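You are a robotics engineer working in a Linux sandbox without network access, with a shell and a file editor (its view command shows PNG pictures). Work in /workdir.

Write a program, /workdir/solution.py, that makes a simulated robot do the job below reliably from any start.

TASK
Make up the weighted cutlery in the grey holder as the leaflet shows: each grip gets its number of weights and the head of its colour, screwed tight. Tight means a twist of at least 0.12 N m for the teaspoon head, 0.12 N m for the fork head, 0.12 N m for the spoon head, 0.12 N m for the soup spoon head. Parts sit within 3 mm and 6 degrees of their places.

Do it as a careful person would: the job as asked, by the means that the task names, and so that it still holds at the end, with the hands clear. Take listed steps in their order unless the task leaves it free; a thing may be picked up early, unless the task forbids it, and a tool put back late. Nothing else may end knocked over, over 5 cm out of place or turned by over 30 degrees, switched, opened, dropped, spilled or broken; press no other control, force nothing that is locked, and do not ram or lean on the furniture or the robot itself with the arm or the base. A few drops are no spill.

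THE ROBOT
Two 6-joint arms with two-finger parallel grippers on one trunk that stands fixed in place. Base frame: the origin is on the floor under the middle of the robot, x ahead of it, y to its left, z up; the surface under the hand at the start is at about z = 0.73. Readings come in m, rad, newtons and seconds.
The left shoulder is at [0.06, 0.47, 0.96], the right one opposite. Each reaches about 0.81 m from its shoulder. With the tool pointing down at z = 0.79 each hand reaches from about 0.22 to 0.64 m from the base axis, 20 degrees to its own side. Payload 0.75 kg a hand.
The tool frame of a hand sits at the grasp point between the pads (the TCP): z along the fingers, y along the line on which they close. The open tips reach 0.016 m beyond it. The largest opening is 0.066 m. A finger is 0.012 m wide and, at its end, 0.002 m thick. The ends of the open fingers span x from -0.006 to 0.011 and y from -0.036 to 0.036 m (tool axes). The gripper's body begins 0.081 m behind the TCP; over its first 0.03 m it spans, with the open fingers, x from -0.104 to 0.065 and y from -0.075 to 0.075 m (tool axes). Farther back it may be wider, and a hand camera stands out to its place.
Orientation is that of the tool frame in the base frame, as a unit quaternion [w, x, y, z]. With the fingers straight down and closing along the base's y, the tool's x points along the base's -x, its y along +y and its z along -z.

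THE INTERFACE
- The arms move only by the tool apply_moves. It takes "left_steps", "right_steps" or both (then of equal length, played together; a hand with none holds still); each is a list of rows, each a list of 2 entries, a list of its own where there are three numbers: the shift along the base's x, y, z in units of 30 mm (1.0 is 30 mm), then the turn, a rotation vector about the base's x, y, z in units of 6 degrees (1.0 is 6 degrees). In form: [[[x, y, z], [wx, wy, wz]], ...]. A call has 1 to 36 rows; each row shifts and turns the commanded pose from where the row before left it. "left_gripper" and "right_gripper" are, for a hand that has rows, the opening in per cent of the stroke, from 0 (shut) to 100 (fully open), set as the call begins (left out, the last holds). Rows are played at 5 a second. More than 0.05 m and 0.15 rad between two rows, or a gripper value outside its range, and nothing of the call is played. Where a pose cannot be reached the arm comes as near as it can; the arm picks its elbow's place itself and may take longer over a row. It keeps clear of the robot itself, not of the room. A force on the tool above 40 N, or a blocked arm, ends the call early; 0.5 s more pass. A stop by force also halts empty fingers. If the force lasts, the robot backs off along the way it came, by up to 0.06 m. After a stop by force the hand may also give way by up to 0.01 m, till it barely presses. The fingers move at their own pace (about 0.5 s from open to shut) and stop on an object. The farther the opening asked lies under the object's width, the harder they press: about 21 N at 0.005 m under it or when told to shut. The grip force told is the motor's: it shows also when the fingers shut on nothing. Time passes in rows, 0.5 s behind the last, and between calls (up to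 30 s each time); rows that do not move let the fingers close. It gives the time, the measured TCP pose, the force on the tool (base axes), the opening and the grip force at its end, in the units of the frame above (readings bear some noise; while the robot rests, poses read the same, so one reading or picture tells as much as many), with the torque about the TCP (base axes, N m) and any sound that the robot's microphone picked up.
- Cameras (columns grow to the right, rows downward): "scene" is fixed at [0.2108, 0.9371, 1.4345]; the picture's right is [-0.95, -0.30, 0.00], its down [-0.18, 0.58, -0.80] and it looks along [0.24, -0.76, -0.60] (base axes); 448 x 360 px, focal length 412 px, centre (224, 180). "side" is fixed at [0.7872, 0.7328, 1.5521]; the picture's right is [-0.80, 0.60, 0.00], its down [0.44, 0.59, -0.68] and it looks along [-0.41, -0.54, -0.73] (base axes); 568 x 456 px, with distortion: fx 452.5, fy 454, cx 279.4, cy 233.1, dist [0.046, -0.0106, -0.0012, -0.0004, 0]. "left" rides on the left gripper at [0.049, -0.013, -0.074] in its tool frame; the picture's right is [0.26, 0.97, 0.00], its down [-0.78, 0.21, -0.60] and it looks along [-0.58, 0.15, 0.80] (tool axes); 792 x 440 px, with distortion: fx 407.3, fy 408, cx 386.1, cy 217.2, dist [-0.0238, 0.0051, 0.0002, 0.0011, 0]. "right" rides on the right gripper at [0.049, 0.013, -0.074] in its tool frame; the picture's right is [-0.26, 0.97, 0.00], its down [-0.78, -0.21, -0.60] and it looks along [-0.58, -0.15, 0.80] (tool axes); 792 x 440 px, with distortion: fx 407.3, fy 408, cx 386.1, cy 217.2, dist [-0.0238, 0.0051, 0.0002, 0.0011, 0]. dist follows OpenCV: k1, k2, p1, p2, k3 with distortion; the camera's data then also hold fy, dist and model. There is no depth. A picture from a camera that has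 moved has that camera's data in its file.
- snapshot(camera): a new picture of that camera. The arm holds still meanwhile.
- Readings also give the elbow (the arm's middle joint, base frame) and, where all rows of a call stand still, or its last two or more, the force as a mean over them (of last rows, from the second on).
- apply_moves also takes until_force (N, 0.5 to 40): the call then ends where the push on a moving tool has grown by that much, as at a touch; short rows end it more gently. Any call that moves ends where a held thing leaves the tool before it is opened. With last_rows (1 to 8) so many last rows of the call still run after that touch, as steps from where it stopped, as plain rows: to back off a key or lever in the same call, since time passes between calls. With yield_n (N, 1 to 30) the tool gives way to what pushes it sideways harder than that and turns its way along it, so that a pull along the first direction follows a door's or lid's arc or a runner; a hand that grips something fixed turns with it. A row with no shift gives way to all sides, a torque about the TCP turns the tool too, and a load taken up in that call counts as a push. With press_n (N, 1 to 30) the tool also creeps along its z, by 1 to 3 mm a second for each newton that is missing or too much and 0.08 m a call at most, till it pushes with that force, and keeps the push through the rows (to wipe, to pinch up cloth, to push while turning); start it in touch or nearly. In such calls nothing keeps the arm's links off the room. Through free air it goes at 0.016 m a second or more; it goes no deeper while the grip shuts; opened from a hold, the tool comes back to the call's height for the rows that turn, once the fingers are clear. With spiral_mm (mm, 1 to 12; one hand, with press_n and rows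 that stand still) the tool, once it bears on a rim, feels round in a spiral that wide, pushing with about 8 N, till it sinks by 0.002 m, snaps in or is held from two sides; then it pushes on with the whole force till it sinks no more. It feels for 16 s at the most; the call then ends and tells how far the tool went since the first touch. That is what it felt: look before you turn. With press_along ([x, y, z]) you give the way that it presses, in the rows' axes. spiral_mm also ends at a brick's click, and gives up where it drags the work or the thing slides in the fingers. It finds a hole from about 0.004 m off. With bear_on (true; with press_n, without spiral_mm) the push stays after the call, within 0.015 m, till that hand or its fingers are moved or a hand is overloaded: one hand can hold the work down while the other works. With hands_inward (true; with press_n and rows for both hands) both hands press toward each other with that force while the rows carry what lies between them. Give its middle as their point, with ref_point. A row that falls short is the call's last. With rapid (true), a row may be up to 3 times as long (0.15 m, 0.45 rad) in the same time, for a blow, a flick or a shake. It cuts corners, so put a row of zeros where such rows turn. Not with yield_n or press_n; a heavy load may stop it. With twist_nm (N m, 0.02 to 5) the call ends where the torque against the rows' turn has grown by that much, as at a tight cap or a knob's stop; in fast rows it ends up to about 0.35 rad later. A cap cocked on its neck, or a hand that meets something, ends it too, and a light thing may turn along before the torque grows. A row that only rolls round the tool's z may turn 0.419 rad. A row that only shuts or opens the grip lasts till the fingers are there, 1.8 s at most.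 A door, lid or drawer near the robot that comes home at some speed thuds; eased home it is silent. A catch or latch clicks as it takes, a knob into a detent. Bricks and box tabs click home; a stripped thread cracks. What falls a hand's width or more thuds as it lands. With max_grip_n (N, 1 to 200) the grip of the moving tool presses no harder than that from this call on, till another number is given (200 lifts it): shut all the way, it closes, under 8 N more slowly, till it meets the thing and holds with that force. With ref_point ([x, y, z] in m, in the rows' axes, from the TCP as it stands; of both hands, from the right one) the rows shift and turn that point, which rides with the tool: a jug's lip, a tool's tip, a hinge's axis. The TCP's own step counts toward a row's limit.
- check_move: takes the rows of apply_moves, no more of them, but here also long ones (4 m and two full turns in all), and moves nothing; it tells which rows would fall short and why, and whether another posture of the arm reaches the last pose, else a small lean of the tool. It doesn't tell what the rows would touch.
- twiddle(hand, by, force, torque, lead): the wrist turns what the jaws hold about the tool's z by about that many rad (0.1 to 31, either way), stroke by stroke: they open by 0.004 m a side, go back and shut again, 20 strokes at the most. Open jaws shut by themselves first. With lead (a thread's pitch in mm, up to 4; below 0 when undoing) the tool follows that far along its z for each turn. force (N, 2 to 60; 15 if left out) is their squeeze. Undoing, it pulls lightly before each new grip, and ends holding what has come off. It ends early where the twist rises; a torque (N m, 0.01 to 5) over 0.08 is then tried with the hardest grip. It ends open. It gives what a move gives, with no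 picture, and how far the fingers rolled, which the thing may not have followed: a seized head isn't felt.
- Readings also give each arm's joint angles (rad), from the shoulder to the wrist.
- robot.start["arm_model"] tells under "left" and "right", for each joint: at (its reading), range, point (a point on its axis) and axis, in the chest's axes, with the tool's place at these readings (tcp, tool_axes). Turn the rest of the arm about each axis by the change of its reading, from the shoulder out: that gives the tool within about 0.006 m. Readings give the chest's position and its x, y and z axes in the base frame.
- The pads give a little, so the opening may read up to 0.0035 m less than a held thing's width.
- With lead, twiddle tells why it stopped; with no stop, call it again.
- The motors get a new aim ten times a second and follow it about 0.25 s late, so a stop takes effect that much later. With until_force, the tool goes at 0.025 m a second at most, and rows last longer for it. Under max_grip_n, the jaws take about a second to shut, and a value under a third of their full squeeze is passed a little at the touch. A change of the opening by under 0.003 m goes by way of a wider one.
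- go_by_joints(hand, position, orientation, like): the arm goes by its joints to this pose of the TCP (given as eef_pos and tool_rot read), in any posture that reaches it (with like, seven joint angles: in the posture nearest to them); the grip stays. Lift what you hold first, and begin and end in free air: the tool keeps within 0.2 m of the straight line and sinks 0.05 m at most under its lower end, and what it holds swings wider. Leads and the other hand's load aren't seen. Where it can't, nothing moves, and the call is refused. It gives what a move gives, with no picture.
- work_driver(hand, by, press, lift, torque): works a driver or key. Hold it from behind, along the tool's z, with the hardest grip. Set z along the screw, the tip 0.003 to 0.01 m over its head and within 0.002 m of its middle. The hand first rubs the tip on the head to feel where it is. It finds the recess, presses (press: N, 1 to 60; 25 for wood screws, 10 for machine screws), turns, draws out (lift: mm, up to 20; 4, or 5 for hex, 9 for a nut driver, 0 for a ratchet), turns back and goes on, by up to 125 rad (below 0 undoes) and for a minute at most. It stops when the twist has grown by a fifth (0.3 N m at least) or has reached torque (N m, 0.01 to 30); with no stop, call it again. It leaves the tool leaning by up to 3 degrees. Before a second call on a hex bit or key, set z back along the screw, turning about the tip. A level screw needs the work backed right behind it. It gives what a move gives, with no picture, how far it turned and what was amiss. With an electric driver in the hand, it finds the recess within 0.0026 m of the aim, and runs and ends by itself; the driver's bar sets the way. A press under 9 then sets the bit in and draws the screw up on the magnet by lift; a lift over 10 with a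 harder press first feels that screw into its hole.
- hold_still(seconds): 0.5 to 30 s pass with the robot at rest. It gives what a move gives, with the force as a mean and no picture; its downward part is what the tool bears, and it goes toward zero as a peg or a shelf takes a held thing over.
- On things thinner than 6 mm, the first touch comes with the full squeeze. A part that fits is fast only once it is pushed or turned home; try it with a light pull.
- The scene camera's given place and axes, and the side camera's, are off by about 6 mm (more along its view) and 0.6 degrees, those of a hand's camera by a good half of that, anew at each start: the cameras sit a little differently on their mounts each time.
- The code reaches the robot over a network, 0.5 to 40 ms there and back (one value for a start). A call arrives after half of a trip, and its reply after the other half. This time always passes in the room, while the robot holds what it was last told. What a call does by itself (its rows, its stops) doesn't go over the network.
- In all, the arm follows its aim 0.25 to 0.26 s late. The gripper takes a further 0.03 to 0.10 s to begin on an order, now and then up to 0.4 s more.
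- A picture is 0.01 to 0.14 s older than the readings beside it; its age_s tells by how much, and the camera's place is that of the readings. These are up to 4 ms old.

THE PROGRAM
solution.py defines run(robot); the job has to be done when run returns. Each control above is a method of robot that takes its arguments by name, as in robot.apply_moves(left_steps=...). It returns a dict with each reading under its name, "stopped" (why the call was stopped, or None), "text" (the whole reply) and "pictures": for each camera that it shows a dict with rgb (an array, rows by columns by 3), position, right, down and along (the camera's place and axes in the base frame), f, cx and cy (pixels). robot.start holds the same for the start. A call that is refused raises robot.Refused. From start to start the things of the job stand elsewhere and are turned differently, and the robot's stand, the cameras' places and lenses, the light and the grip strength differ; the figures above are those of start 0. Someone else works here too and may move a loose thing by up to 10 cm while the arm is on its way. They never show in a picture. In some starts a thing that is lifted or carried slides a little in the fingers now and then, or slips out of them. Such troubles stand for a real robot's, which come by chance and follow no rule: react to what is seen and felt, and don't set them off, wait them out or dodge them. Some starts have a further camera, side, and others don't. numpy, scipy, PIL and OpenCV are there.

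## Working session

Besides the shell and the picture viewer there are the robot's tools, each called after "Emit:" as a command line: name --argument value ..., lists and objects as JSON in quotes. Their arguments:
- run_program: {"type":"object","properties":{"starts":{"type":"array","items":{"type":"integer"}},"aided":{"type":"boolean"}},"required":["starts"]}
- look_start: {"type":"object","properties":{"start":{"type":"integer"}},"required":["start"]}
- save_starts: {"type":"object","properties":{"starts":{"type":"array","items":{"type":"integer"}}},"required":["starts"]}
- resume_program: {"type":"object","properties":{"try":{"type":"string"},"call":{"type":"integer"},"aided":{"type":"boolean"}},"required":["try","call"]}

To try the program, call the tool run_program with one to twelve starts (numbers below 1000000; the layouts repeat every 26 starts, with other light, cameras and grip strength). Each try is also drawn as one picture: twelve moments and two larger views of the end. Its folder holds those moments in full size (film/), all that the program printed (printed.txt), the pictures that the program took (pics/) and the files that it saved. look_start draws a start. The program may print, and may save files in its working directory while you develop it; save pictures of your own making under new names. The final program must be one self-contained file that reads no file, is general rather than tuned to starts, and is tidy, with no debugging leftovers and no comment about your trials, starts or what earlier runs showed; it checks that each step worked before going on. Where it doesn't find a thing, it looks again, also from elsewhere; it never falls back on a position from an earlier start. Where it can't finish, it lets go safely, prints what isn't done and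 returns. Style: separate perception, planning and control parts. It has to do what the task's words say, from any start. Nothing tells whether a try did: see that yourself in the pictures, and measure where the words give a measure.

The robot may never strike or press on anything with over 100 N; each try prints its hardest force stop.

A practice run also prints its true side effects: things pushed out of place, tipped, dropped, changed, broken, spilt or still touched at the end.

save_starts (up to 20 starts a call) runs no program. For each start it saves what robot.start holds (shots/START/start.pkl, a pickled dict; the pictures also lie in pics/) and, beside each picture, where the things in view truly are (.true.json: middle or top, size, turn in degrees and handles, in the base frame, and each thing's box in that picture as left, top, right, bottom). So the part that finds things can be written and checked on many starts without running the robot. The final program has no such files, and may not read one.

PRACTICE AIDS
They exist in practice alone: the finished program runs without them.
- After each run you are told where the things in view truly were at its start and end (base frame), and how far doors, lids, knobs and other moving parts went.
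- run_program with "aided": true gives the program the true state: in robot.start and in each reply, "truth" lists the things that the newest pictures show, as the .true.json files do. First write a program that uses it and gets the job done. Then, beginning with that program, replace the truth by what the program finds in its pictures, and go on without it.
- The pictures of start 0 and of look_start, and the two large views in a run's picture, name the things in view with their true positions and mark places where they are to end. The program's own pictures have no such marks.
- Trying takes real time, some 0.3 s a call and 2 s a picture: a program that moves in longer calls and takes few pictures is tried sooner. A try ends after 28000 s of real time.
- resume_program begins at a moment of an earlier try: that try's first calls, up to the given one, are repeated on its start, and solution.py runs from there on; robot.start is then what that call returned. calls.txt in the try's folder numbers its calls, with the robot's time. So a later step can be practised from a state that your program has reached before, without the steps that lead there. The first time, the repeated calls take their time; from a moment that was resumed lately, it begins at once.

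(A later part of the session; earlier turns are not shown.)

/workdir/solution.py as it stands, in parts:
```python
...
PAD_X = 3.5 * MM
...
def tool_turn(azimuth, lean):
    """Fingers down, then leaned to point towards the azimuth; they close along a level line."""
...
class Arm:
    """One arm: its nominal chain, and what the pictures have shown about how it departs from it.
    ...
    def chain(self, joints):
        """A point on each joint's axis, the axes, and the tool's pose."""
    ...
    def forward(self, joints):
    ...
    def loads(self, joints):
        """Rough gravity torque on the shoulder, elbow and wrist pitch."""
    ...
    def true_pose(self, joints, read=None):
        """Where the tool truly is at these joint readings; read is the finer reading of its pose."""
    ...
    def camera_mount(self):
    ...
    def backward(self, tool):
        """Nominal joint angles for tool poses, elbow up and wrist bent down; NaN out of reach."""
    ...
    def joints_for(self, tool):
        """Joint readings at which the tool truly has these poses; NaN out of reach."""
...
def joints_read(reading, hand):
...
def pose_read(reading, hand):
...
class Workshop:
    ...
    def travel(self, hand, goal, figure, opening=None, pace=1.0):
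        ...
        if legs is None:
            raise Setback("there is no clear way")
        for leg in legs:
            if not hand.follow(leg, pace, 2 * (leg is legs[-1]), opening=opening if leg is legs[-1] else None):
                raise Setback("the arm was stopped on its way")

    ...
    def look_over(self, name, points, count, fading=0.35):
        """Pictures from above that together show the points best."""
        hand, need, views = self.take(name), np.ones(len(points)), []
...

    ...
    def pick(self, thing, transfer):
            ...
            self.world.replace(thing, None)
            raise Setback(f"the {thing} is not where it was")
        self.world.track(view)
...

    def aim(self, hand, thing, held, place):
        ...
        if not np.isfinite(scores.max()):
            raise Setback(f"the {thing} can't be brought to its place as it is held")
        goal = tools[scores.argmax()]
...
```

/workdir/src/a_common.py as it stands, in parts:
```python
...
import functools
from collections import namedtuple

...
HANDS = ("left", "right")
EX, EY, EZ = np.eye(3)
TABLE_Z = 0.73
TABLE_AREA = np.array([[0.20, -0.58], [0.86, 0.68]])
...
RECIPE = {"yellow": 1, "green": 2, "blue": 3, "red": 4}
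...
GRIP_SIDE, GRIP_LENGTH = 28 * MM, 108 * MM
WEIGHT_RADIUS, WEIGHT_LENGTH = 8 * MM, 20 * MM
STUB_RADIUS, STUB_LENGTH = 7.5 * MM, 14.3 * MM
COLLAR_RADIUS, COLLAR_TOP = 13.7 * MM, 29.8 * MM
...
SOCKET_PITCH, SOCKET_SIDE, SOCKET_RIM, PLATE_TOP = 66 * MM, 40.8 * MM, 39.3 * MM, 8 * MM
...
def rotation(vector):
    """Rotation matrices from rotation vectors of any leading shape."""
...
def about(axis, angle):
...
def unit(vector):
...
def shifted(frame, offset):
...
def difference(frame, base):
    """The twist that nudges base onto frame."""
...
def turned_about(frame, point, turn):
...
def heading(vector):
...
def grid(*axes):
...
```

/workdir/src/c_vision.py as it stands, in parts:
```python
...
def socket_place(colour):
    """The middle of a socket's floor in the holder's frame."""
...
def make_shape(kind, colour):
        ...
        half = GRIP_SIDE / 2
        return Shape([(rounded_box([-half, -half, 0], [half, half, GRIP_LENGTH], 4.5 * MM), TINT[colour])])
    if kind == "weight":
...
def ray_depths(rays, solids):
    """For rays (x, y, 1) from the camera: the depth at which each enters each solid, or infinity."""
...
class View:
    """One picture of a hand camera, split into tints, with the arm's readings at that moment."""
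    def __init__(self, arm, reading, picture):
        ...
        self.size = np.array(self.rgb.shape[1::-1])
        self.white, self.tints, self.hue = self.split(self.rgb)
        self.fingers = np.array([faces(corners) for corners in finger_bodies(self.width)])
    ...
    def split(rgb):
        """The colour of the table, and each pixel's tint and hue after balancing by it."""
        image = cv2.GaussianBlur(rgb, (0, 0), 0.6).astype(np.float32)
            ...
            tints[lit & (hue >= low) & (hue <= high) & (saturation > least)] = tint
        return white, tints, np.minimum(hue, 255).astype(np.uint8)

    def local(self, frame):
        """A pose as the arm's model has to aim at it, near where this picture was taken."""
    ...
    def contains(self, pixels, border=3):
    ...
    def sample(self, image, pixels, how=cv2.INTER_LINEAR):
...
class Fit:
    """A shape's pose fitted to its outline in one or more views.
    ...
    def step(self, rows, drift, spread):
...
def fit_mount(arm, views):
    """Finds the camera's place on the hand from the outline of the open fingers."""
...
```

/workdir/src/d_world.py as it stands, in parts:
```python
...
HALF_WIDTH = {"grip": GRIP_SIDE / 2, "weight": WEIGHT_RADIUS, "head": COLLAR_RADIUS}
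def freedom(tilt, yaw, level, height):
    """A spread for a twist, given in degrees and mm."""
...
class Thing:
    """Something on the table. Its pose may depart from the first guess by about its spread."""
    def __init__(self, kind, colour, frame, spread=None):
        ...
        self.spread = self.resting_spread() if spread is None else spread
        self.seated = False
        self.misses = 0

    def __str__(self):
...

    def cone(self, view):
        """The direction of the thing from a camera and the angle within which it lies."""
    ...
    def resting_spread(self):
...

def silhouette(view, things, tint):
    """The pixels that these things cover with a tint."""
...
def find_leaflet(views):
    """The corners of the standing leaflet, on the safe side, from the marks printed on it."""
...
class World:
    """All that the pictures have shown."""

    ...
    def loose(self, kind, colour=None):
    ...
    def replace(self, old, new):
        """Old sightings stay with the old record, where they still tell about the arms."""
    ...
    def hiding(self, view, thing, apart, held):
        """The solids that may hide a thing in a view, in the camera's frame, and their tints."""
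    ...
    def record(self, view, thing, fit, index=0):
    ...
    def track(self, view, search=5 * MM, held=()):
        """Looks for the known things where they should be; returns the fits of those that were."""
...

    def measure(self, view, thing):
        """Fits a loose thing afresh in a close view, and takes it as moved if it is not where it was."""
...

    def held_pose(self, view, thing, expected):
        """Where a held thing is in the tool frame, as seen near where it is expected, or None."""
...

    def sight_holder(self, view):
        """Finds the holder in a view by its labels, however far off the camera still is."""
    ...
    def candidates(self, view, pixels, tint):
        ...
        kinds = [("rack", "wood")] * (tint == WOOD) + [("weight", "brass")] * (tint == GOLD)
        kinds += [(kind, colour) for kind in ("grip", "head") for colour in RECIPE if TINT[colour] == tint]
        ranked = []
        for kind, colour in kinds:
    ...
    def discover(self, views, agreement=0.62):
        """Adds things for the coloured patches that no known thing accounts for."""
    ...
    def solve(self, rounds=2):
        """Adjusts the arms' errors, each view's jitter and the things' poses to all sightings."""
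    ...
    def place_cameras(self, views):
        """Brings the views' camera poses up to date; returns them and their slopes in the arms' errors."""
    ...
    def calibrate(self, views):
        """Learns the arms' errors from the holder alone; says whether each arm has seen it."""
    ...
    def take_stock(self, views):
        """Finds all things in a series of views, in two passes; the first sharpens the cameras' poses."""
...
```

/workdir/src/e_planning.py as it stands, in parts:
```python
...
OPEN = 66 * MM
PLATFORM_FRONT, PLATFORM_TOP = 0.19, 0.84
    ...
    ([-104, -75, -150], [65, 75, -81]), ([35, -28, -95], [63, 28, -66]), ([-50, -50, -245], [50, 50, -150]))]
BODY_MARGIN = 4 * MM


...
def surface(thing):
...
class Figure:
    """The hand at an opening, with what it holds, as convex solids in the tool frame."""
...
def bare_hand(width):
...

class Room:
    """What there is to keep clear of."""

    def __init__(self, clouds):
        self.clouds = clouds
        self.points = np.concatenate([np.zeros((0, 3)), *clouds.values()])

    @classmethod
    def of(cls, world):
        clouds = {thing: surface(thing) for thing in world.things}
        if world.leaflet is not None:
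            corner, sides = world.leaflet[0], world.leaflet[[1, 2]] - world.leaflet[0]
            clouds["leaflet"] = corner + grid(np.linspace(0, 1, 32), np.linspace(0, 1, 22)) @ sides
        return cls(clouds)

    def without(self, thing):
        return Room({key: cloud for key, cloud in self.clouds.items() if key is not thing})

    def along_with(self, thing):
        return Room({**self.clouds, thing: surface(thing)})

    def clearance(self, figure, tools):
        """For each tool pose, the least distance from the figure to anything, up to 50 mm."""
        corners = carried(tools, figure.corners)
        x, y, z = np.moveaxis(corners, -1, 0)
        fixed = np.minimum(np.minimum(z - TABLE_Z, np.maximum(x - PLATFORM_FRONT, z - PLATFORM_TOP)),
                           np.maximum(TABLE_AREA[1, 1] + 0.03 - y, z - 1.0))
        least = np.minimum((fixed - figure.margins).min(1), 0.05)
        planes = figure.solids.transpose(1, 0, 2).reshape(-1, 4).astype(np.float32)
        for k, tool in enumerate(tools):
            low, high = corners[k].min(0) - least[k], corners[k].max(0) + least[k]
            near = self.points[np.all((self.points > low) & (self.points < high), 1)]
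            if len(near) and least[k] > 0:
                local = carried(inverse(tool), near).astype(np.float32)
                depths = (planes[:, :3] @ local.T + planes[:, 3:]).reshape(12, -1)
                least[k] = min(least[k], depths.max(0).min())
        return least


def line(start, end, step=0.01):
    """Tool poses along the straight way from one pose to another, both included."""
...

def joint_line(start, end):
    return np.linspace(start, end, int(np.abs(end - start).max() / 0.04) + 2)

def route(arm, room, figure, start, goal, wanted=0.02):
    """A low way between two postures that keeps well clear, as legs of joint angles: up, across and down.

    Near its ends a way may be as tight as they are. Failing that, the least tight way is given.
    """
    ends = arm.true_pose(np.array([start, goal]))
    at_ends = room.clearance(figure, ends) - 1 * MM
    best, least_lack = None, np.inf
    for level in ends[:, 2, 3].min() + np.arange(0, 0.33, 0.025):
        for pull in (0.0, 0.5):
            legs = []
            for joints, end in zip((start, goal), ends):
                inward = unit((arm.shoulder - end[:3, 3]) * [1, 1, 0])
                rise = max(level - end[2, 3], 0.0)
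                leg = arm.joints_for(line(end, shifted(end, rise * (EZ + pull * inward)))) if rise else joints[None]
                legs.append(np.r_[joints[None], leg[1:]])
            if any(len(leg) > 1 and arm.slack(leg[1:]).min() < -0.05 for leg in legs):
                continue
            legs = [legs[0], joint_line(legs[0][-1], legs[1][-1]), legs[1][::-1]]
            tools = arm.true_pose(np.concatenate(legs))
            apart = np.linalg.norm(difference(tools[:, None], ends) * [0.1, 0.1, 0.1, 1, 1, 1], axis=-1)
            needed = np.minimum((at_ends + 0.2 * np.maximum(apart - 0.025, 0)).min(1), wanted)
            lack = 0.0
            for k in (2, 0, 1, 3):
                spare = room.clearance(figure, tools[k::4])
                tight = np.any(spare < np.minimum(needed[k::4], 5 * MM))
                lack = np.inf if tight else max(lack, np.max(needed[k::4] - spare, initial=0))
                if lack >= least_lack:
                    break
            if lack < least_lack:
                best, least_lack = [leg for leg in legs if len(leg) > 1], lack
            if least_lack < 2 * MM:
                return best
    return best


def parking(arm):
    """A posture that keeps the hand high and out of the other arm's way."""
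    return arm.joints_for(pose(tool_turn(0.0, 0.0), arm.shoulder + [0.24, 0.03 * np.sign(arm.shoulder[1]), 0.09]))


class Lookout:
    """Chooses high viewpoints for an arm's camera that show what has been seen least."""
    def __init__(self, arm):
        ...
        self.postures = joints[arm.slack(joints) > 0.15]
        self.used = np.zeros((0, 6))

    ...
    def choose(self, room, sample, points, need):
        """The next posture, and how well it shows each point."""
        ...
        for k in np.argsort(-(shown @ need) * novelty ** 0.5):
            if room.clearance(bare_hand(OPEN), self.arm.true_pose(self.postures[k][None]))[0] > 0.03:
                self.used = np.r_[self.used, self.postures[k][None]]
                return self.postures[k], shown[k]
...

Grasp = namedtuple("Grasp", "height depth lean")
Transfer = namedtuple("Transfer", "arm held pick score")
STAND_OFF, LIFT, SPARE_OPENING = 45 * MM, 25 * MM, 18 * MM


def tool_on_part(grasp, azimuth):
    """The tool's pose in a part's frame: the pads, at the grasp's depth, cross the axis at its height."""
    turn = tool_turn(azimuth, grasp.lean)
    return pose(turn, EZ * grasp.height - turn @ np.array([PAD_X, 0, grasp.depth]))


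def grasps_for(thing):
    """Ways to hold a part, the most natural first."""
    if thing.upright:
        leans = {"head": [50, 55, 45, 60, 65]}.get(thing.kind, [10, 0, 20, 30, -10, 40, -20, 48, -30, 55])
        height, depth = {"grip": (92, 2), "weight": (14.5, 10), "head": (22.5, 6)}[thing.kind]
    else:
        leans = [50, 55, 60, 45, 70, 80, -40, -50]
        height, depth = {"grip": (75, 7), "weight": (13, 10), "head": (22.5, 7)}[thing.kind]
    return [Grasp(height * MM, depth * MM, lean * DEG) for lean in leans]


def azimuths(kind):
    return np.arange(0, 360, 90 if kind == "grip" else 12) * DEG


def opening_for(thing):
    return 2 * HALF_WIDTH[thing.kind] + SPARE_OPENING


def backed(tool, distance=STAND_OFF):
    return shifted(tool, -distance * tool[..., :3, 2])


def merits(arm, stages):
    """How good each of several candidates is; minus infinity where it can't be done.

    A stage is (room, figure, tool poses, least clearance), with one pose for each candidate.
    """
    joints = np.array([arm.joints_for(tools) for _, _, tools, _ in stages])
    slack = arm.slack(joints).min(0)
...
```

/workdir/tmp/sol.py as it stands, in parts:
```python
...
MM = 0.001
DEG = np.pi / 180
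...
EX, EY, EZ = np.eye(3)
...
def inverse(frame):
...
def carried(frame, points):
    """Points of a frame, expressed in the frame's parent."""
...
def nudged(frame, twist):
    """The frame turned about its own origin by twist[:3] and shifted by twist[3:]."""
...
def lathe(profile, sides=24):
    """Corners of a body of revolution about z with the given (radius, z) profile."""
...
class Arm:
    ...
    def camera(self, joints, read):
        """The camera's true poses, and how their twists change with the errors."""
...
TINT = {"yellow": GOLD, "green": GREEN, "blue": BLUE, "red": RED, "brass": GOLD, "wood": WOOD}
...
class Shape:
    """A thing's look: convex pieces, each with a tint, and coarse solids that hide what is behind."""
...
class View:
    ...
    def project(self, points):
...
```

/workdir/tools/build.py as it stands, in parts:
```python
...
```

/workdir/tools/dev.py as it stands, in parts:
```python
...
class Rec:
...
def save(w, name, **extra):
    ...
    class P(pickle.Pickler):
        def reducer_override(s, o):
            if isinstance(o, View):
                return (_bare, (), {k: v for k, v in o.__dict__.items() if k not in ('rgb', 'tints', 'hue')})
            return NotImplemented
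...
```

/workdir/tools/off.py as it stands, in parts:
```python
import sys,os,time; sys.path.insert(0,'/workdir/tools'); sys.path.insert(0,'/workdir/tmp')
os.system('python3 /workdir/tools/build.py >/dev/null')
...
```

View /workdir/tmp/v.png

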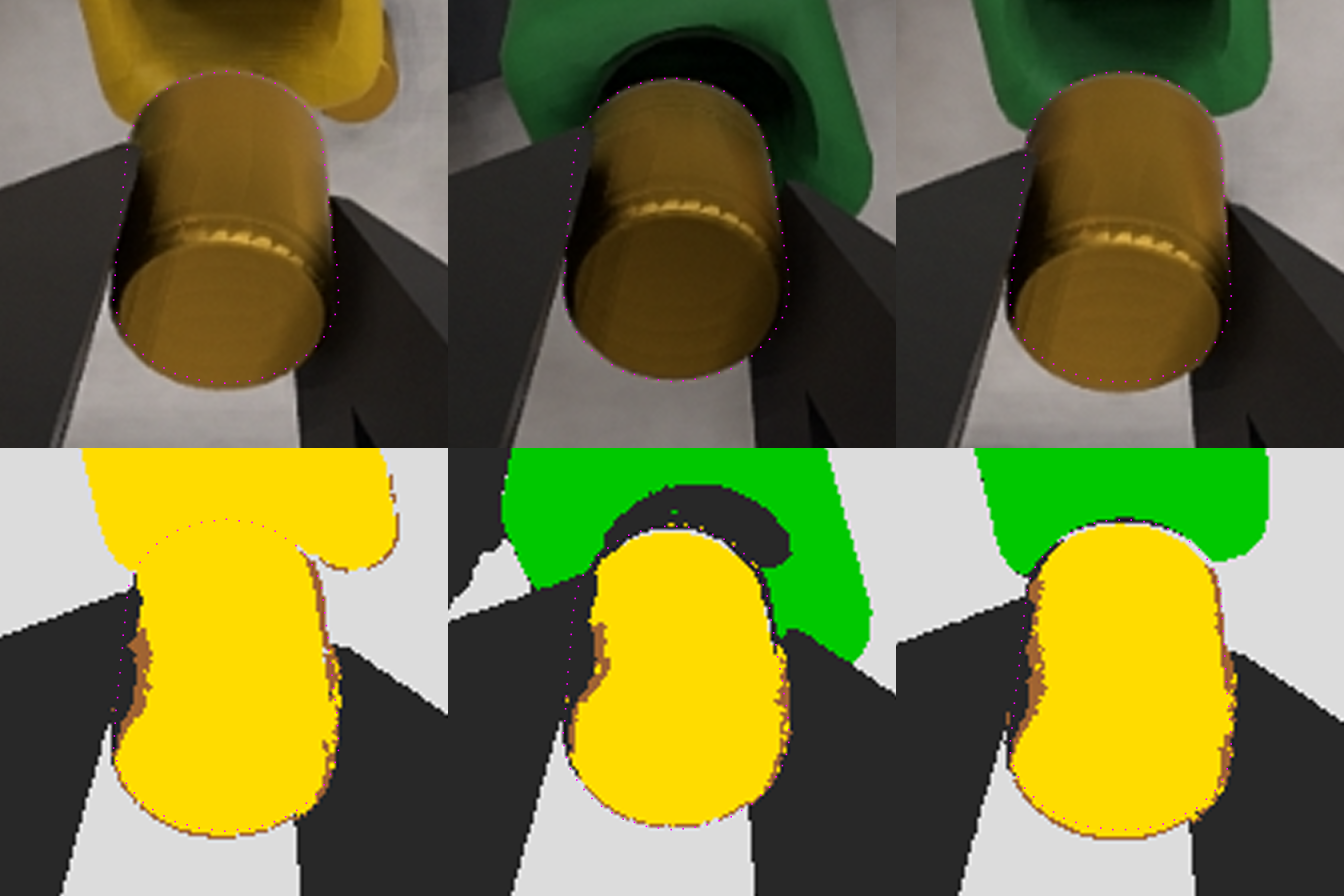

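```bash
cd /workdir && cat tools/dims.py; ./py - <<'EOF'
from off import *
L,X,arms,V=runviews('008_start0'); w=ck('008_start0','weights')[0].world
cams={tuple(s.view.joints):s.view for s in w.sightings}
ims=[]
for v in V:
    if v.call in (41,54,74,137,157,177):
        o=cams[tuple(v.joints)]; v.camera=o.camera; v.arm=o.arm
        gs=[s.thing for s in w.sightings if s.view is o and s.thing.kind=='grip']
        g=min(gs,key=lambda t:np.linalg.norm(carried(t.pose,EZ*.108)-v.camera[:3,3]))
        im=draw(v,v.camera,[(g.shape,g.pose)],4); c=(v.project(carried(inverse(v.camera)@g.pose,EZ*.104))*4).astype(int)
        im=np.pad(im,((330,330),(330,330),(0,0))); ims.append(im[c[1]:c[1]+660,c[0]:c[0]+660])
sheet(ims,3,'/workdir/tmp/v.png',1)
EOF
```

```text
from off import *
from scipy.optimize import least_squares
def collect(view,cam,shape,P,reach):
    placed=inverse(cam)@P; out=[]
    places,pixels,normals,piece=outline(view,shape,placed)
    if not len(places): return None
    others=fing(view)
    solids=np.concatenate([planes_in(placed,shape.solids),others[0]]); tints,own=np.r_[shape.tints,others[1]],shape.tints[piece]
    foreign=np.arange(len(solids))!=piece[:,None]
    beyond=ray_depths(view.rays(pixels+3*normals),solids); within=ray_depths(view.rays(pixels-2*normals),solids)
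    hidden=np.minimum(beyond,within)<places[:,2:]*0.975
    merged=np.isfinite(beyond)&((tints==own[:,None])|(own[:,None]==DARK))
    clear=~np.any((hidden|merged)&foreign,1)
    if not clear.any(): return None
    pixels,normals,piece,own=pixels[clear],normals[clear],piece[clear],own[clear]
    off,found=view.edges(pixels,normals,own,reach)
    if not found.any(): return None
    t=(pixels+off[:,None]*normals)[found]; n=normals[found]
    # supporting plane through the eye
    r0=view.rays(t); r1=view.rays(t+np.c_[-n[:,1],n[:,0]]); pl=unit(np.cross(r0,r1)); pl*=np.sign(np.sum(pl[:,:2]*n,1))[:,None]
    return cam,pl,piece[found]
def resid(C,shape,P):
    out=[]
    for cam,pl,piece in C:
        r=np.zeros(len(pl)); placed=inverse(cam)@P
        for k in np.unique(piece):
            pts=unit(carried(placed,shape.pieces[k][0])); m=piece==k
            r[m]=(pl[m]@pts.T).max(1)*407
        out.append(r)
    return np.concatenate(out)
def fitdims(builds,th,names,reaches=(6,4,3,2)):
    # builds(th)-> list of (shape,pose,views[(view,cam)])
    th0=th.copy()
    for reach in reaches:
        Cs=[[c for c in (collect(v,cam,sh,P,reach) for v,cam in vs) if c] for sh,P,vs in builds(th)]
        fn=lambda t: np.r_[np.concatenate([resid(C,sh,P) for C,(sh,P,_) in zip(Cs,builds(t))])-t[-1],(t-th0)*.05]
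        r=least_squares(fn,th,loss='cauchy',f_scale=reach/6,diff_step=None,max_nfev=12,x_scale=1); th=r.x
        print(reach,'n',len(r.fun),'med',np.median(abs(r.fun)).round(3))
    print(' '.join(f'{n}={x:.2f}' for n,x in zip(names,th)))
    return thTraceback (most recent call last):
  File "<stdin>", line 7, in <module>
KeyError: (np.float64(0.579), np.float64(0.396), np.float64(1.6), np.float64(-0.108), np.float64(0.983), np.float64(0.169))
```

```bash
cd /workdir && cat > tmp/t13.py <<'EOF'
from dims import *
items=[];ims=[]
for run in ('008_start0','008_start22'):
    L,X,arms,V=runviews(run); w=ck(run,'weights')[0].world
    cams={tuple(s.view.joints):s.view for s in w.sightings}; byg={}
    for v in V:
        o=cams.get(tuple(v.joints))
        if o is None: continue
        v.camera=o.camera; v.arm=o.arm
        for s in w.sightings:
            if s.view is o and s.thing.kind=='grip':
                byg.setdefault(s.thing,[]).append(v); g=s.thing
                d=np.linalg.norm(carried(g.pose,EZ*.108)-v.camera[:3,3])
                if d<.135 and len(ims)<6 and v.width>.04:
                    im=draw(v,v.camera,[(g.shape,g.pose)],4); c=(v.project(carried(inverse(v.camera)@g.pose,EZ*.104))*4).astype(int)
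                    im=np.pad(im,((330,330),(330,330),(0,0))); ims.append(im[c[1]:c[1]+660,c[0]:c[0]+660])
    items+=[(g,vs) for g,vs in byg.items() if not g.seated]
sheet(ims,3,'/workdir/tmp/v.png',1)
def shape(side,r,top,length,tint):
    pts=[]
    for a in np.linspace(0,np.pi/2,5):
        for z in (length-top+top*np.sin(a), top-top*np.sin(a)):
            ring=lathe([(max(r-top+top*np.cos(a),.01),z)],16); pts+= [ring+[sx*(side/2-r),sy*(side/2-r),0] for sx in(-1,1) for sy in(-1,1)]
    sh=Shape([(np.concatenate(pts)*MM,tint)]); return sh
def builds(t):
    out=[]; S_={}
    for k,(g,vs) in enumerate(items):
        sh=S_.setdefault(g.colour,None) or shape(*t[:4],TINT[g.colour]); S_[g.colour]=sh; p=t[4+3*k:7+3*k]
        out.append((sh,nudged(g.pose,np.r_[0,0,p[0]*DEG,p[1]*MM,p[2]*MM,0]),[(v,v.camera) for v in vs]))
    return out
th=fitdims(builds,np.r_[28,4.5,4.2,108,np.zeros(3*len(items)),0],['side','r','top','len'],(4,3)); print(th[-1])
EOF
./py tmp/t13.py
```

```text
4 n 3503 med 0.118
3 n 3476 med 0.116
side=27.87 r=4.85 top=4.74 len=107.98
0.12277946743262856
```

View /workdir/tmp/v.png

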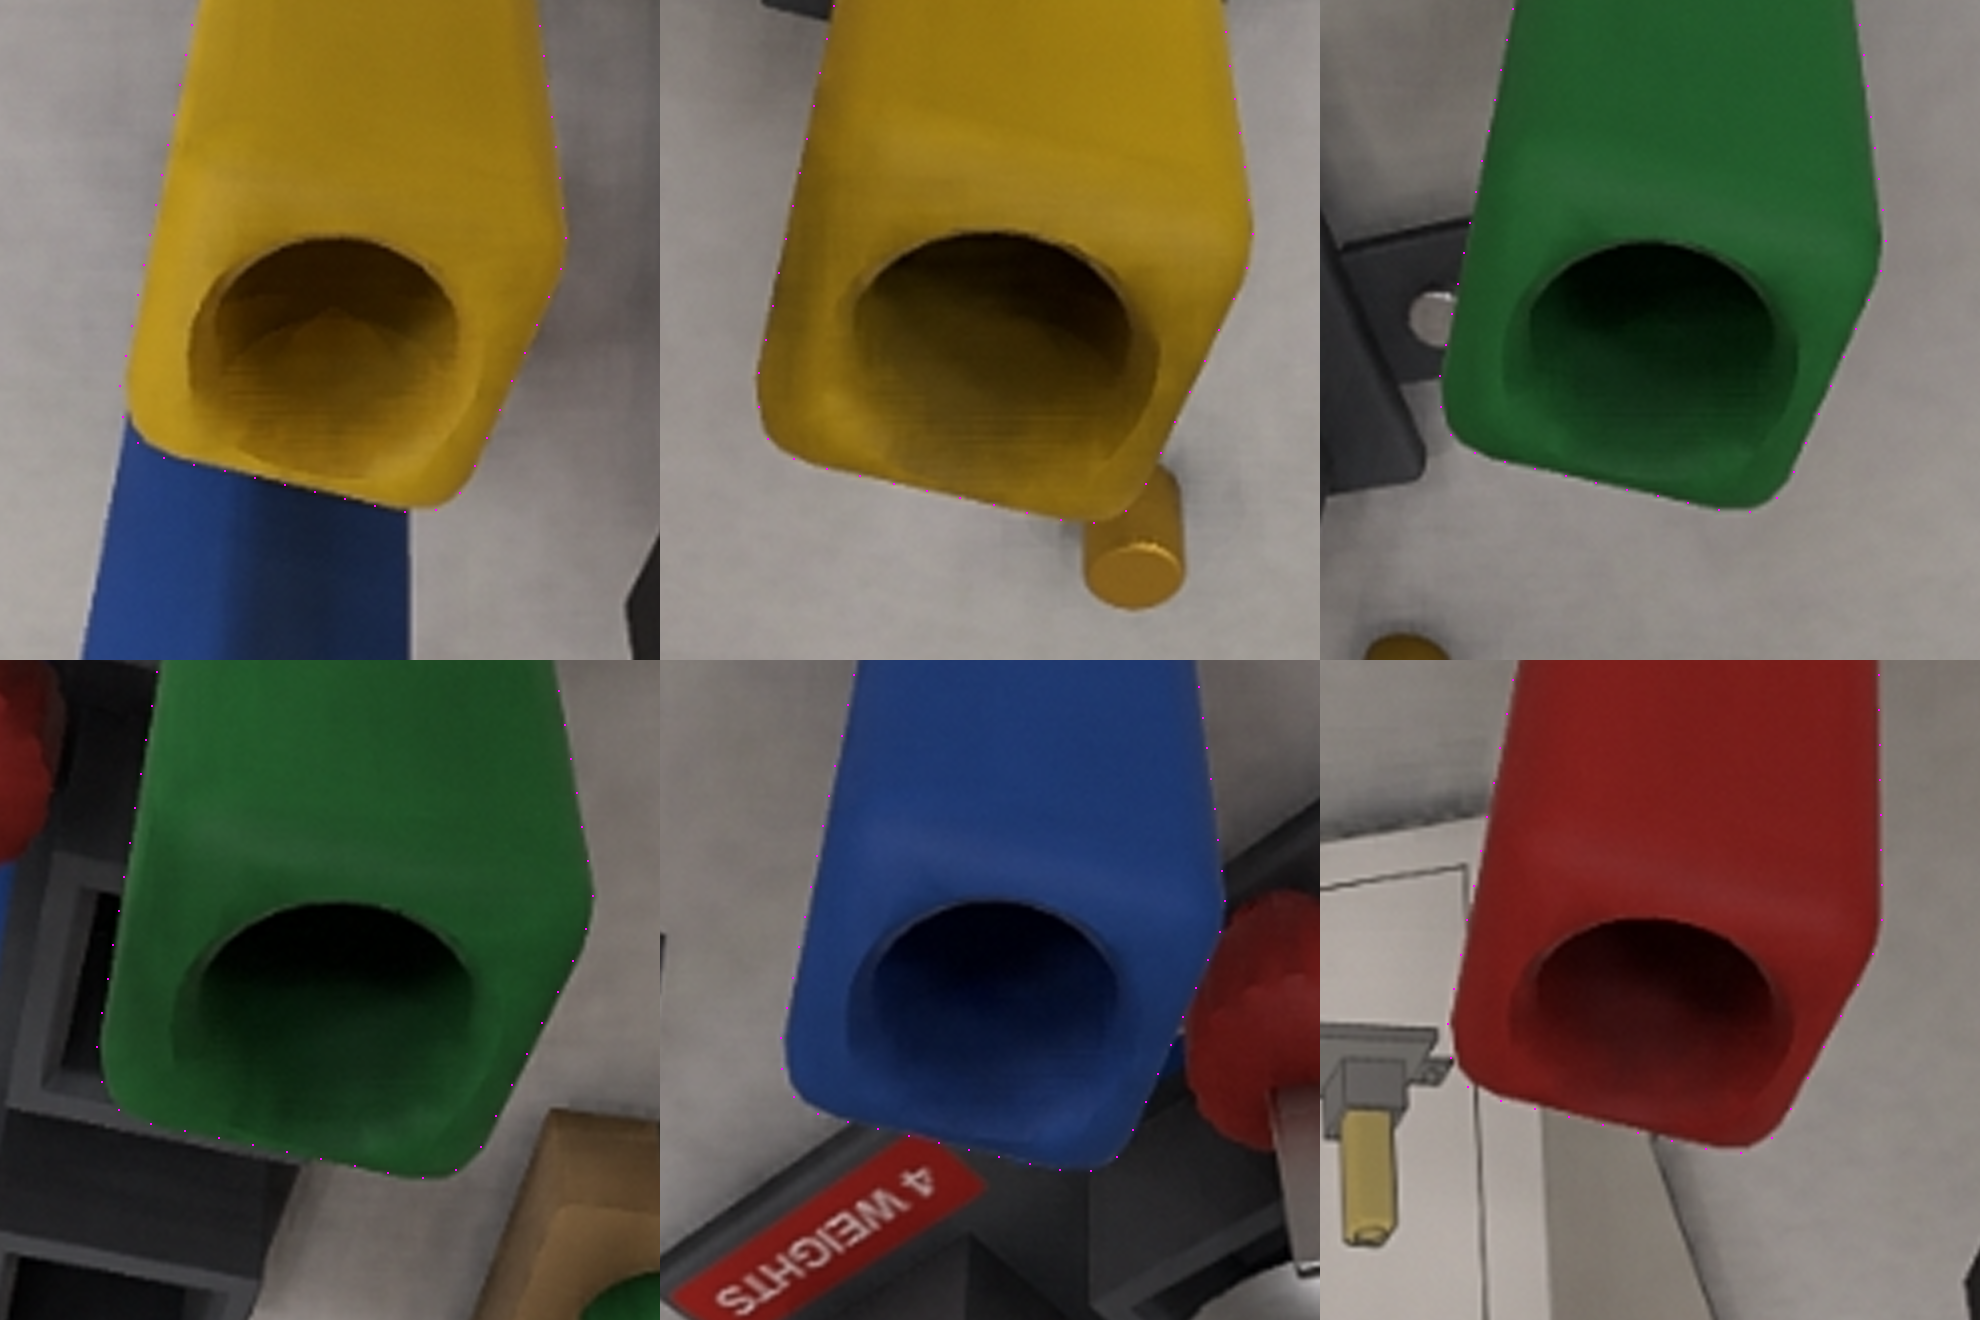

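```bash
cd /workdir && python3 - <<'EOF'
import re
def sub(p, pairs):
    s=open(p).read()
    for a,b in pairs:
        assert a in s,(p,a)
        s=s.replace(a,b)
    open(p,'w').write(s)
def between(p,a,b,new):
    s=open(p).read(); i=s.index(a); j=s.index(b,i) if b else len(s); open(p,'w').write(s[:i]+new+s[j:])
open('tools/ed.py','w').write('''def sub(p, *pairs):
    p='/workdir/src/'+p; s=open(p).read()
    for a,b in zip(pairs[::2],pairs[1::2]):
        assert a in s,(p,a)
        s=s.replace(a,b)
    open(p,'w').write(s)
def between(p,a,b,new):
    p='/workdir/src/'+p; s=open(p).read(); i=s.index(a); j=s.index(b,i) if b else len(s); open(p,'w').write(s[:i]+new+s[j:])
''')
sub('src/c_vision.py',[("GRIP_LENGTH], 4.5 * MM)","GRIP_LENGTH], 5 * MM)"),
('''    def local(self, frame):''','''    def drop_picture(self):
        self.rgb = self.tints = None

    def local(self, frame):'''),
("self.white, self.tints, self.hue = self.split(self.rgb)","self.white, self.tints = self.split(self.rgb)"),
("each pixel's tint and hue after","each pixel's tint after"),
("return white, tints, np.minimum(hue, 255).astype(np.uint8)","return white, tints")])
sub('src/a_common.py',[("STUB_RADIUS, STUB_LENGTH = 7.5 * MM, 14.3 * MM","STUB_RADIUS, STUB_LENGTH = 7.5 * MM, 14.2 * MM\nTHREAD_PITCH, THREAD_LENGTH = 2 * MM, 6 * MM"),
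("from collections import namedtuple","import itertools\nfrom collections import deque, namedtuple")])
between('src/d_world.py','    def measure(self','    def sight_holder','''    def update(self, views, held=()):
        """Takes in new views; gives the things that were seen again, and those that are new."""
        seen = {thing for view in views for thing in self.track(view, held=held)}
        self.solve()
        self.place_cameras(views)
        self.things = [t for t in self.things if t.misses < 2 or t.seated or t.kind not in HALF_WIDTH]
        new = [] if held else self.discover(views)
        if new:
            self.solve()
        return seen, new

    def measure(self, view, thing):
        """Fits a loose part afresh in a close view; gives its record, a new one if it has shifted, or None."""
        yaws = (0, -30, 30) if thing.kind == "grip" and thing.upright else (0,)
        trials = [Thing(thing.kind, thing.colour, nudged(thing.pose, freedom(0, yaw, 0, 0))) for yaw in yaws]
        spread = np.minimum(thing.resting_spread() + freedom(0.3, 0, 0, 1), freedom(8, 20, 12, 4))
        fits = [self.fit(trial, [view], search, spread, apart=thing)
                for trial, search in [(trials[0], 3 * MM)] + [(trial, 10 * MM) for trial in trials]]
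        fit = fits[0] if fits[0].quality > 0.8 else max(fits, key=lambda fit: fit.quality)
        if not fit.convincing:
            return None
        ends = np.array([0.0, 2 * thing.shape.middle[2]])[:, None] * EZ
        shift = np.linalg.norm(carried(fit.pose, ends) - carried(thing.pose, ends), axis=1).max()
        yaw = abs(difference(fit.pose, thing.pose)[2]) * (thing.kind == "grip")
        if shift > 3.5 * MM or yaw > 6 * DEG:
            moved = Thing(thing.kind, thing.colour,
                          nudged(thing.guess, difference(fit.pose, thing.guess) * [0, 0, 1, 1, 1, 0]))
            moved.pose, moved.end_known = fit.pose, thing.end_known
            self.replace(thing, moved)
            thing = moved
        self.record(view, thing, fit)
        return thing

    def present_pose(self, view, thing, spread, held=()):
        """Where a thing that has some play is in this very view, or None if it can't be made out."""
        fit = self.fit(thing, [view], 5 * MM, spread, held=held)
        return fit.pose if fit.convincing else None

    def held_pose(self, view, thing, expected):
        """Where a held part is in the tool frame, as seen near where it is expected, or None."""
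        camera = view.arm.camera_mount()
        probe = Thing(thing.kind, thing.colour, view.camera @ inverse(camera) @ expected)
        sights = [(view, camera, self.hiding(view, probe, None, ()))]
        best = None
        for tilt, shift, search in ((2, 1.2, 2), (6, 4, 5), (15, 10, 12)):
            spread = np.r_[np.array([0.7, tilt, 0.7]) * DEG, np.array([shift, 0.7, shift]) * MM]
            fit = Fit(thing.shape, expected, spread, sights, search * MM)
            if best is None or fit.matched.sum() > best.matched.sum() + 2:
                best = fit
            if best.quality >= 0.8:
                break
        return best.pose if best.convincing else None

    def find_bore(self, grip, views):
        """Turns the record of a lying grip so that its z points to the end with the bore, if that shows."""
        ring, evidence = lathe([(1, 0)], 12), 0.0
        for view, (height, sign) in itertools.product(views, ((0, -1), (GRIP_LENGTH, 1))):
            placed = inverse(view.camera) @ grip.pose
            places = carried(placed, np.r_[6 * MM * ring, 11.5 * MM * ring] + EZ * height)
            pixels, facing = view.project(places), -sign * placed[:3, 2] @ unit(places[0])
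            solids = self.hiding(view, grip, None, ())[0]
            hidden = np.any(ray_depths(places / places[:, 2:], solids) < places[:, 2:])
            if facing > 0.3 and view.contains(pixels).all() and not hidden:
                inner, outer = view.sample(view.rgb, pixels[None])[0].max(1).reshape(2, -1).astype(float)
                darkness = np.percentile(inner, 25) / (np.median(outer) + 1)
                evidence += sign * np.clip(0.8 - darkness, -0.15, 0.4) * facing
        if abs(evidence) > 0.06:
            turned = Thing("grip", grip.colour, grip.frames()[int(evidence < 0)])
            turned.end_known = True
            self.replace(grip, turned)

''')
sub('src/d_world.py',[('''        self.seated = False
''','''        self.seated = False
        self.end_known = kind != "grip" or self.upright
'''),
('''    def cone(self, view):''','''    def frames(self):
        """The thing's pose and, for a lying one that looks the same either way, that pose end for end."""
        flipped = self.pose @ pose(about(EX, np.pi), 2 * self.shape.middle)
        return [self.pose] + [flipped] * (not self.upright and (self.kind == "weight" or not self.end_known))

    def cone(self, view):'''),
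('''        kinds += [(kind, colour) for kind in ("grip", "head") for colour in RECIPE if TINT[colour] == tint]
''','''        done = [(t.kind, t.colour) for t in self.things if t.seated]
        kinds += [(kind, colour) for kind in ("grip", "head") for colour in RECIPE
                  if TINT[colour] == tint and (kind, colour) not in done]
''')])
EOF
cat > src/f_control.py <<'EOF'
# ======================================================================================
# Control
# ======================================================================================

class Setback(Exception):
    """A step did not go as planned; near tells where things may have changed."""

    def __init__(self, reason, near=None):
        super().__init__(reason)
        self.near = near


class Hand:
    """Moves one arm along paths of joint readings, and keeps track of what it holds.

    Each joint trails its command by its friction band, so the command leads by that band in the
    direction of travel. The shoulder's band is the widest and grows with its load. What offset
    remains is taken from the last reading in free air.
    """

    ROW_SHIFT, ROW_TURN = 0.03, 6 * DEG

    def __init__(self, robot, arm):
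        self.robot, self.arm, self.name = robot, arm, arm.hand
        self.reading = robot.start
        self.command = pose_read(self.reading, self.name)
        self.band, self.lead, self.offset = np.zeros((3, 6))
        self.touching = False
        self.load = self.held = None
        self.views = deque()

    @property
    def joints(self):
        """The joint angles that give the pose as it is read, which is finer than their own reading."""
        fine = self.arm.backward(pose_read(self.reading, self.name))
        coarse = joints_read(self.reading, self.name)
        return fine if np.abs(fine - coarse).max() < 0.05 else coarse

    @property
    def tool(self):
        return self.arm.true_pose(self.joints)

    @property
    def width(self):
        return self.reading[self.name + "_grip_width"]

    def grips(self, thing):
        return abs(self.width + 1 * MM - 2 * HALF_WIDTH[thing.kind]) < 2.5 * MM

    def friction_scale(self, joints):
        return np.array([1, 1 + abs(self.arm.loads(joints)[0]), 1, 1, 1, 1])

    def send(self, poses, opening=None, **options):
        """Plays commanded poses as rows; says whether they all ran."""
        if opening is not None:
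            options[self.name + "_gripper"] = float(np.clip(100 * opening / OPEN, 0, 100))
        for first in range(0, len(poses), 36):
            part = poses[first:first + 36]
            twists = difference(part, np.r_[self.command[None], part[:-1]])
            rows = [[(t[3:] / self.ROW_SHIFT).tolist(), (t[:3] / self.ROW_TURN).tolist()] for t in twists]
            self.reading = self.robot.apply_moves(**{self.name + "_steps": rows}, **options)
            self.command = part[-1]
            if self.reading["stopped"] or "out of reach" in self.reading["text"]:
                self.command = pose_read(self.reading, self.name)
                self.lead, self.offset = np.zeros((2, 6))
                note("STOP", self.reading["stopped"] or "out of reach")
                return False
        return True

    def follow(self, path, pace=1.0, rest=0, touching=False, **options):
        """Goes along a path that begins where the arm is; at pace 1 a row is 40 mm or 7.5 degrees."""
        now = self.joints
        path = np.r_[now[None], path[1:]]
        tools = self.arm.forward(path)
        steps = np.linalg.norm(difference(tools[1:], tools[:-1]).reshape(-1, 2, 3), axis=2)
        run = np.r_[0, np.cumsum((steps / [7.5 * DEG, 0.04]).max(1))] / pace + 1e-9
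        count = int(np.ceil(run[-1])) + 2 * (run[-1] > 1.5)
        speeds = np.minimum(np.minimum(np.arange(count), np.arange(count)[::-1]) + 1, 3)
        aims = np.transpose([np.interp(run[-1] * np.cumsum(speeds) / speeds.sum(), run, q) for q in path.T])
        if not self.touching:
            self.offset = difference(self.command, self.arm.forward(now + self.lead))
            self.offset[:3] = self.offset[:3] @ self.command[:3, :3]
        self.touching = touching
        leading = []
        for before, aim in zip([now, *aims], aims):
            way = np.sign(np.where(np.abs(aim - before) > 0.0005, aim - before, self.lead))
            self.lead = way * self.band * self.friction_scale(aim)
            leading.append(aim + self.lead)
        tools = self.arm.forward(np.array(leading + leading[-1:] * rest))
        return self.send(shifted(tools @ pose(rotation(self.offset[:3])), self.offset[3:]), **options)

    def learn_friction(self):
        """Rocks every joint a little, in free air, to see how far each trails its command."""
        middle, lags = self.arm.backward(self.command), []
        for way in ([-0.02, -0.04, -0.02, 0, 0, 0, 0], [0.02, 0.04, 0.02, 0, 0, 0, 0]):
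            self.send(self.arm.forward(middle + np.array(way)[:, None]))
            lags.append(middle - self.joints)
        self.lead = -np.clip((lags[0] - lags[1]) / 2, 0, [0.003, 0.025, 0.008, 0.006, 0.007, 0.002])
        self.band = -self.lead / self.friction_scale(middle)

    def trace(self, tools, pace, rest=3, **options):
        """Goes through true poses of the tool; says whether it got to the end."""
        path = self.arm.joints_for(tools)
        if not np.isfinite(path[1:]).all():
            raise Setback("a pose is out of reach")
        return self.follow(path, pace, rest, **options)

    def straight(self, tool, pace=0.5, rest=3, **options):
        if not self.trace(line(self.tool, tool, 0.005), pace, rest, **options):
            raise Setback("the hand was stopped", self.tool[:3, 3])

    def settle(self, tool, tolerance, tip=np.zeros(3), weights=(1, 1, 1), tries=5):
        """Corrects until a point of the tool is where a pose wants it; gives what error is left.

        The shoulder sticks and jumps, so the other joints take over as much as a slight tilt allows.
        """
        for attempt in range(tries + 1):
            now, joints = self.tool, self.joints
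            point = carried(now, tip)
            error = np.r_[difference(tool, now)[:3], carried(tool, tip) - point]
            left = np.linalg.norm(error[3:] * weights)
            if left < tolerance or attempt == tries:
                return left
            points, axes, _ = self.arm.chain(joints)
            scale = np.r_[np.full(3, 0.03), weights]
            slopes = np.r_[axes.T, np.cross(axes, point - points).T] * scale[:, None]
            change = np.linalg.lstsq(slopes, error * scale, rcond=None)[0]
            if abs(change[1]) < (0.012 if change[1] * self.lead[1] < 0 else 0.002):
                change = np.linalg.lstsq(slopes * [1, 0, 1, 1, 1, 1], error * scale, rcond=None)[0]
            change = np.where(np.abs(change) < 0.001, 0.0, 0.8 * change)
            if not change.any():
                return left
            if not self.follow(np.array([joints, joints + change]), rest=3):
                raise Setback("the hand was stopped", self.tool[:3, 3])

    def shut(self):
        self.send(np.array([self.command] * 4), 0.0)
        self.touching = True

    def open(self, opening):
        self.send(np.array([self.command] * 3), opening)
        self.load = self.held = None

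    def look(self):
        picture = self.robot.snapshot(camera=self.name)
        self.reading = {**self.reading, **picture}
        self.views.append(View(self.arm, self.reading, picture["pictures"][self.name]))
        if len(self.views) > 10:
            self.views.popleft().drop_picture()
        return self.views[-1]
EOF
python3 - <<'EOF'
import sys; sys.path.insert(0,'/workdir/tools')
from ed import *
between('e_planning.py','class Room:','def line(','''class Room:
    """What there is to keep clear of."""

    def __init__(self, clouds):
        self.clouds = clouds
        self.points = np.concatenate([np.zeros((0, 3)), *clouds.values()])

    @classmethod
    def of(cls, world):
        clouds = {thing: surface(thing) for thing in world.things}
        if world.leaflet is not None:
            corner, sides = world.leaflet[0], world.leaflet[[1, 2]] - world.leaflet[0]
            clouds["leaflet"] = corner + grid(np.linspace(0, 1, 32), np.linspace(0, 1, 22)) @ sides
        return cls(clouds)

    def without(self, *things):
        return Room({key: cloud for key, cloud in self.clouds.items() if key not in things})

    def along_with(self, *things):
        return Room({**self.clouds, **{thing: surface(thing) for thing in things}})

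    def forearm_clearance(self, arm, joints):
        elbows, wrists = np.moveaxis(arm.chain(joints)[0][:, 2:4], 1, 0)
        offsets = self.points[self.points[:, 2] > wrists[:, 2].min() - 2 * FOREARM_RADIUS][::3] - wrists[:, None]
        along = np.einsum("npc,nc->np", offsets, unit(elbows - wrists))
        squares = np.sum(offsets ** 2, 2) - np.clip(along, 0, arm.forearm) * along
        return np.sqrt(np.maximum(squares.min(1, initial=1.0), 0)) - FOREARM_RADIUS

    def clearance(self, figure, arm, joints):
        """For each posture, the least distance from the figure and the forearm to anything, up to 30 mm."""
        if len(joints) == 0:
            return np.zeros(0)
        tools = arm.true_pose(joints)
        corners = carried(tools, figure.corners)
        x, y, z = np.moveaxis(corners, -1, 0)
        fixed = np.minimum(np.minimum(z - TABLE_Z, np.maximum(x - PLATFORM_FRONT, z - PLATFORM_TOP)),
                           np.maximum(TABLE_AREA[1, 1] + 0.03 - y, z - 1.0))
        least = np.minimum(np.minimum((fixed - figure.margins).min(1), self.forearm_clearance(arm, joints)), 0.03)
        planes = figure.solids.transpose(1, 0, 2).reshape(-1, 4).astype(np.float32)
        low, high = corners.min(1) - 0.03, corners.max(1) + 0.03
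        points = self.points[np.all((self.points > low.min(0)) & (self.points < high.max(0)), 1)]
        own_low, own_high = figure.corners.min(0), figure.corners.max(0)
        for k, back in enumerate(inverse(tools)):
            if least[k] > 0:
                local, margin = carried(back, points), least[k] + BODY_MARGIN
                local = local[np.all((local > own_low - margin) & (local < own_high + margin), 1)]
                depths = (planes[:, :3] @ local.T.astype(np.float32) + planes[:, 3:]).reshape(12, -1)
                least[k] = depths.max(0).min(initial=least[k])
        return least


''')
between('e_planning.py','def route(','def parking(','''def route(arm, room, figure, start, goal, wanted=0.02):
    """A way between two postures that keeps well clear, as legs of joint angles: up, across and down.

    A long way leads above the tallest parts if it can. Near its ends a way may be as tight as they
    are. Failing that, the least tight way is given.
    """
    ends = arm.true_pose(np.array([start, goal]))
    at_ends = room.clearance(figure, arm, np.array([start, goal])) - 1 * MM
    levels = ends[:, 2, 3].min() + np.arange(0, 0.33, 0.025)
    if np.linalg.norm(ends[0, :2, 3] - ends[1, :2, 3]) > 0.08:
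        hanging = (ends[:, 2, 3] - carried(ends, figure.corners)[..., 2].min(1)).max()
        levels = np.r_[levels[levels >= HEADROOM + hanging], levels[levels < HEADROOM + hanging][::-1]]
    best, least_lack = None, np.inf
    for level, pull in itertools.product(levels, (0.0, 0.5)):
        legs = []
        for joints, end in zip((start, goal), ends):
            inward = unit((arm.shoulder - end[:3, 3]) * [1, 1, 0])
            rise = max(level - end[2, 3], 0.0)
            leg = arm.joints_for(line(end, shifted(end, rise * (EZ + pull * inward)))) if rise else joints[None]
            legs.append(np.r_[joints[None], leg[1:]])
        if any(len(leg) > 1 and arm.slack(leg[1:]).min() < min(arm.slack(leg[0]), 0) - 0.05 for leg in legs):
            continue
        legs = [legs[0], joint_line(legs[0][-1], legs[1][-1]), legs[1][::-1]]
        path = np.concatenate(legs)
        apart = np.linalg.norm(difference(arm.true_pose(path)[:, None], ends) * [0.1, 0.1, 0.1, 1, 1, 1], axis=-1)
        needed = np.minimum((at_ends + 0.2 * np.maximum(apart - 0.025, 0)).min(1), wanted)
        lack = 0.0
        for k in (2, 0, 1, 3):
            spare = room.clearance(figure, arm, path[k::4])
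            tight = np.any(spare < np.minimum(needed[k::4], 5 * MM))
            lack = np.inf if tight else max(lack, np.max(needed[k::4] - spare, initial=0))
            if lack >= least_lack:
                break
        if lack < least_lack:
            best, least_lack = [leg for leg in legs if len(leg) > 1], lack
        if least_lack < 2 * MM:
            break
    return best


''')
sub('e_planning.py','BODY_MARGIN = 4 * MM\n','BODY_MARGIN, FOREARM_RADIUS = 4 * MM, 45 * MM\nHEADROOM = TABLE_Z + 0.135\n',
'room.clearance(bare_hand(OPEN), self.arm.true_pose(self.postures[k][None]))[0] > 0.03','room.clearance(bare_hand(OPEN), self.arm, self.postures[k][None])[0] > 0.025',
'self.used = np.r_[self.used, self.postures[k][None]]','self.used.append(self.postures[k])',
'self.used = np.zeros((0, 6))','self.used = deque(maxlen=8)')
between('e_planning.py','Grasp = namedtuple',None,'''Grasp = namedtuple("Grasp", "height depth lean")
Pick = namedtuple("Pick", "thing arm tool held score")
Strokes = namedtuple("Strokes", "arm grasp first last")
STAND_OFF, LIFT, SPARE_OPENING = 45 * MM, 25 * MM, 18 * MM
COLLAR_GRASP, SCREW_OPENING, FIRST_TURN = (27.5 * MM, 8 * MM), 41 * MM, 30 * DEG


def tool_on_part(grasp, azimuth):
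    """The tool's pose in a part's frame: the pads, at the grasp's depth, cross the axis at its height."""
    turn = tool_turn(azimuth, grasp.lean)
    return pose(turn, EZ * grasp.height - turn @ np.array([PAD_X, 0, grasp.depth]))


def grasps_for(thing):
    """Ways to hold a part, the most natural first."""
    if thing.upright:
        leans = {"head": [50, 46, 55, 43, 60, 65]}.get(thing.kind, [10, 0, 20, 30, -10, 38, -20, 45, -30, 52])
        height, depth = {"grip": (92, 2), "weight": (14.5, 10), "head": (26, 8)}[thing.kind]
    else:
        leans = [50, 55, 60, 45, 70, 80, -40, -50]
        height, depth = {"grip": (75, 7), "weight": (13, 10), "head": (24, 7)}[thing.kind]
    return [Grasp(height * MM, depth * MM, lean * DEG) for lean in leans]


def azimuths(kind):
    return np.arange(0, 360, 90 if kind == "grip" else 10) * DEG


def opening_for(thing):
    return 2 * HALF_WIDTH[thing.kind] + SPARE_OPENING


def backed(tool, distance=STAND_OFF):
    return shifted(tool, -distance * tool[..., :3, 2])


def merits(arm, stages):
    """How good each of several candidates is; minus infinity where it can't be done.

    A stage is (room, figure, tool poses, least clearance), with one pose for each candidate.
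    """
    joints = np.array([arm.joints_for(tools) for _, _, tools, _ in stages])
    slack = arm.slack(joints).min(0)
    fit = (slack > 0.04) & (np.abs(joints - joints[0]).max((0, 2)) < 1.1)
    spare = np.full(len(slack), 10 * MM)
    for (room, figure, _, least), postures in zip(stages, joints):
        spare[fit] = np.minimum(spare[fit], room.clearance(figure, arm, postures[fit]) - least)
        fit &= spare > 0
    twist = np.nan_to_num(np.abs(joints[0][:, [3, 5]])) @ [0.25, 0.12]
    return np.where(fit, np.sqrt(np.maximum(spare, 0) / (10 * MM)) + np.minimum(slack / 0.3, 1) - twist, -np.inf)


class Place:
    """Where a part is to go: a pose on an anchor, how deep in an opening, and the turn it gets there."""

    def __init__(self, anchor, offset, depth=0.0, turn=0.0):
        self.anchor, self.offset, self.depth, self.turn = anchor, offset, depth, turn
        self.hover = depth + 16 * MM

    @classmethod
    def socket(cls, holder, colour):
        return cls(holder, pose(place=socket_place(colour)), SOCKET_RIM - PLATE_TOP)

    @classmethod
    def bore(cls, grip, kind):
        depth, turn = (6 * MM, 0.0) if kind == "weight" else (STUB_LENGTH - THREAD_LENGTH, FIRST_TURN)
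        return cls(grip, pose(place=EZ * (GRIP_LENGTH - depth)), depth, turn)

    @property
    def pose(self):
        return self.anchor.pose @ self.offset if self.anchor else self.offset

    def choices(self, arm, room, thing, held):
        """Tool poses that put a held part here, and their merits."""
        tools, turned = (self.pose @ pose(about(EZ, azimuths(thing.kind) - turn)) @ inverse(held)
                         for turn in (0.0, self.turn))
        hand, laden = bare_hand(opening_for(thing)), Figure(2 * HALF_WIDTH[thing.kind], thing, held)
        stages = [(room, hand, turned, 0.5 * MM), (room, hand, backed(turned, 30 * MM), 3 * MM),
                  (room, laden, shifted(tools, EZ * self.hover), 3 * MM),
                  (room.without(self.anchor), laden, shifted(tools, EZ * 5 * MM), 3 * MM)]
        return tools, merits(arm, stages)


def plan_picks(arms, room, thing, caution=0.0):
    """For each arm and grasp the best way to take a part, best first; the room includes the part."""
    hand, rest, picks = bare_hand(opening_for(thing)), room.without(thing), []
    for (rank, grasp), arm, frame in itertools.product(enumerate(grasps_for(thing)), arms, thing.frames()):
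        tools = frame @ tool_on_part(grasp, azimuths(thing.kind))
        scores = merits(arm, [(room, hand, tools, 1.5 * MM + caution),
                              (room, hand, backed(tools, STAND_OFF / 2), 2 * MM + caution),
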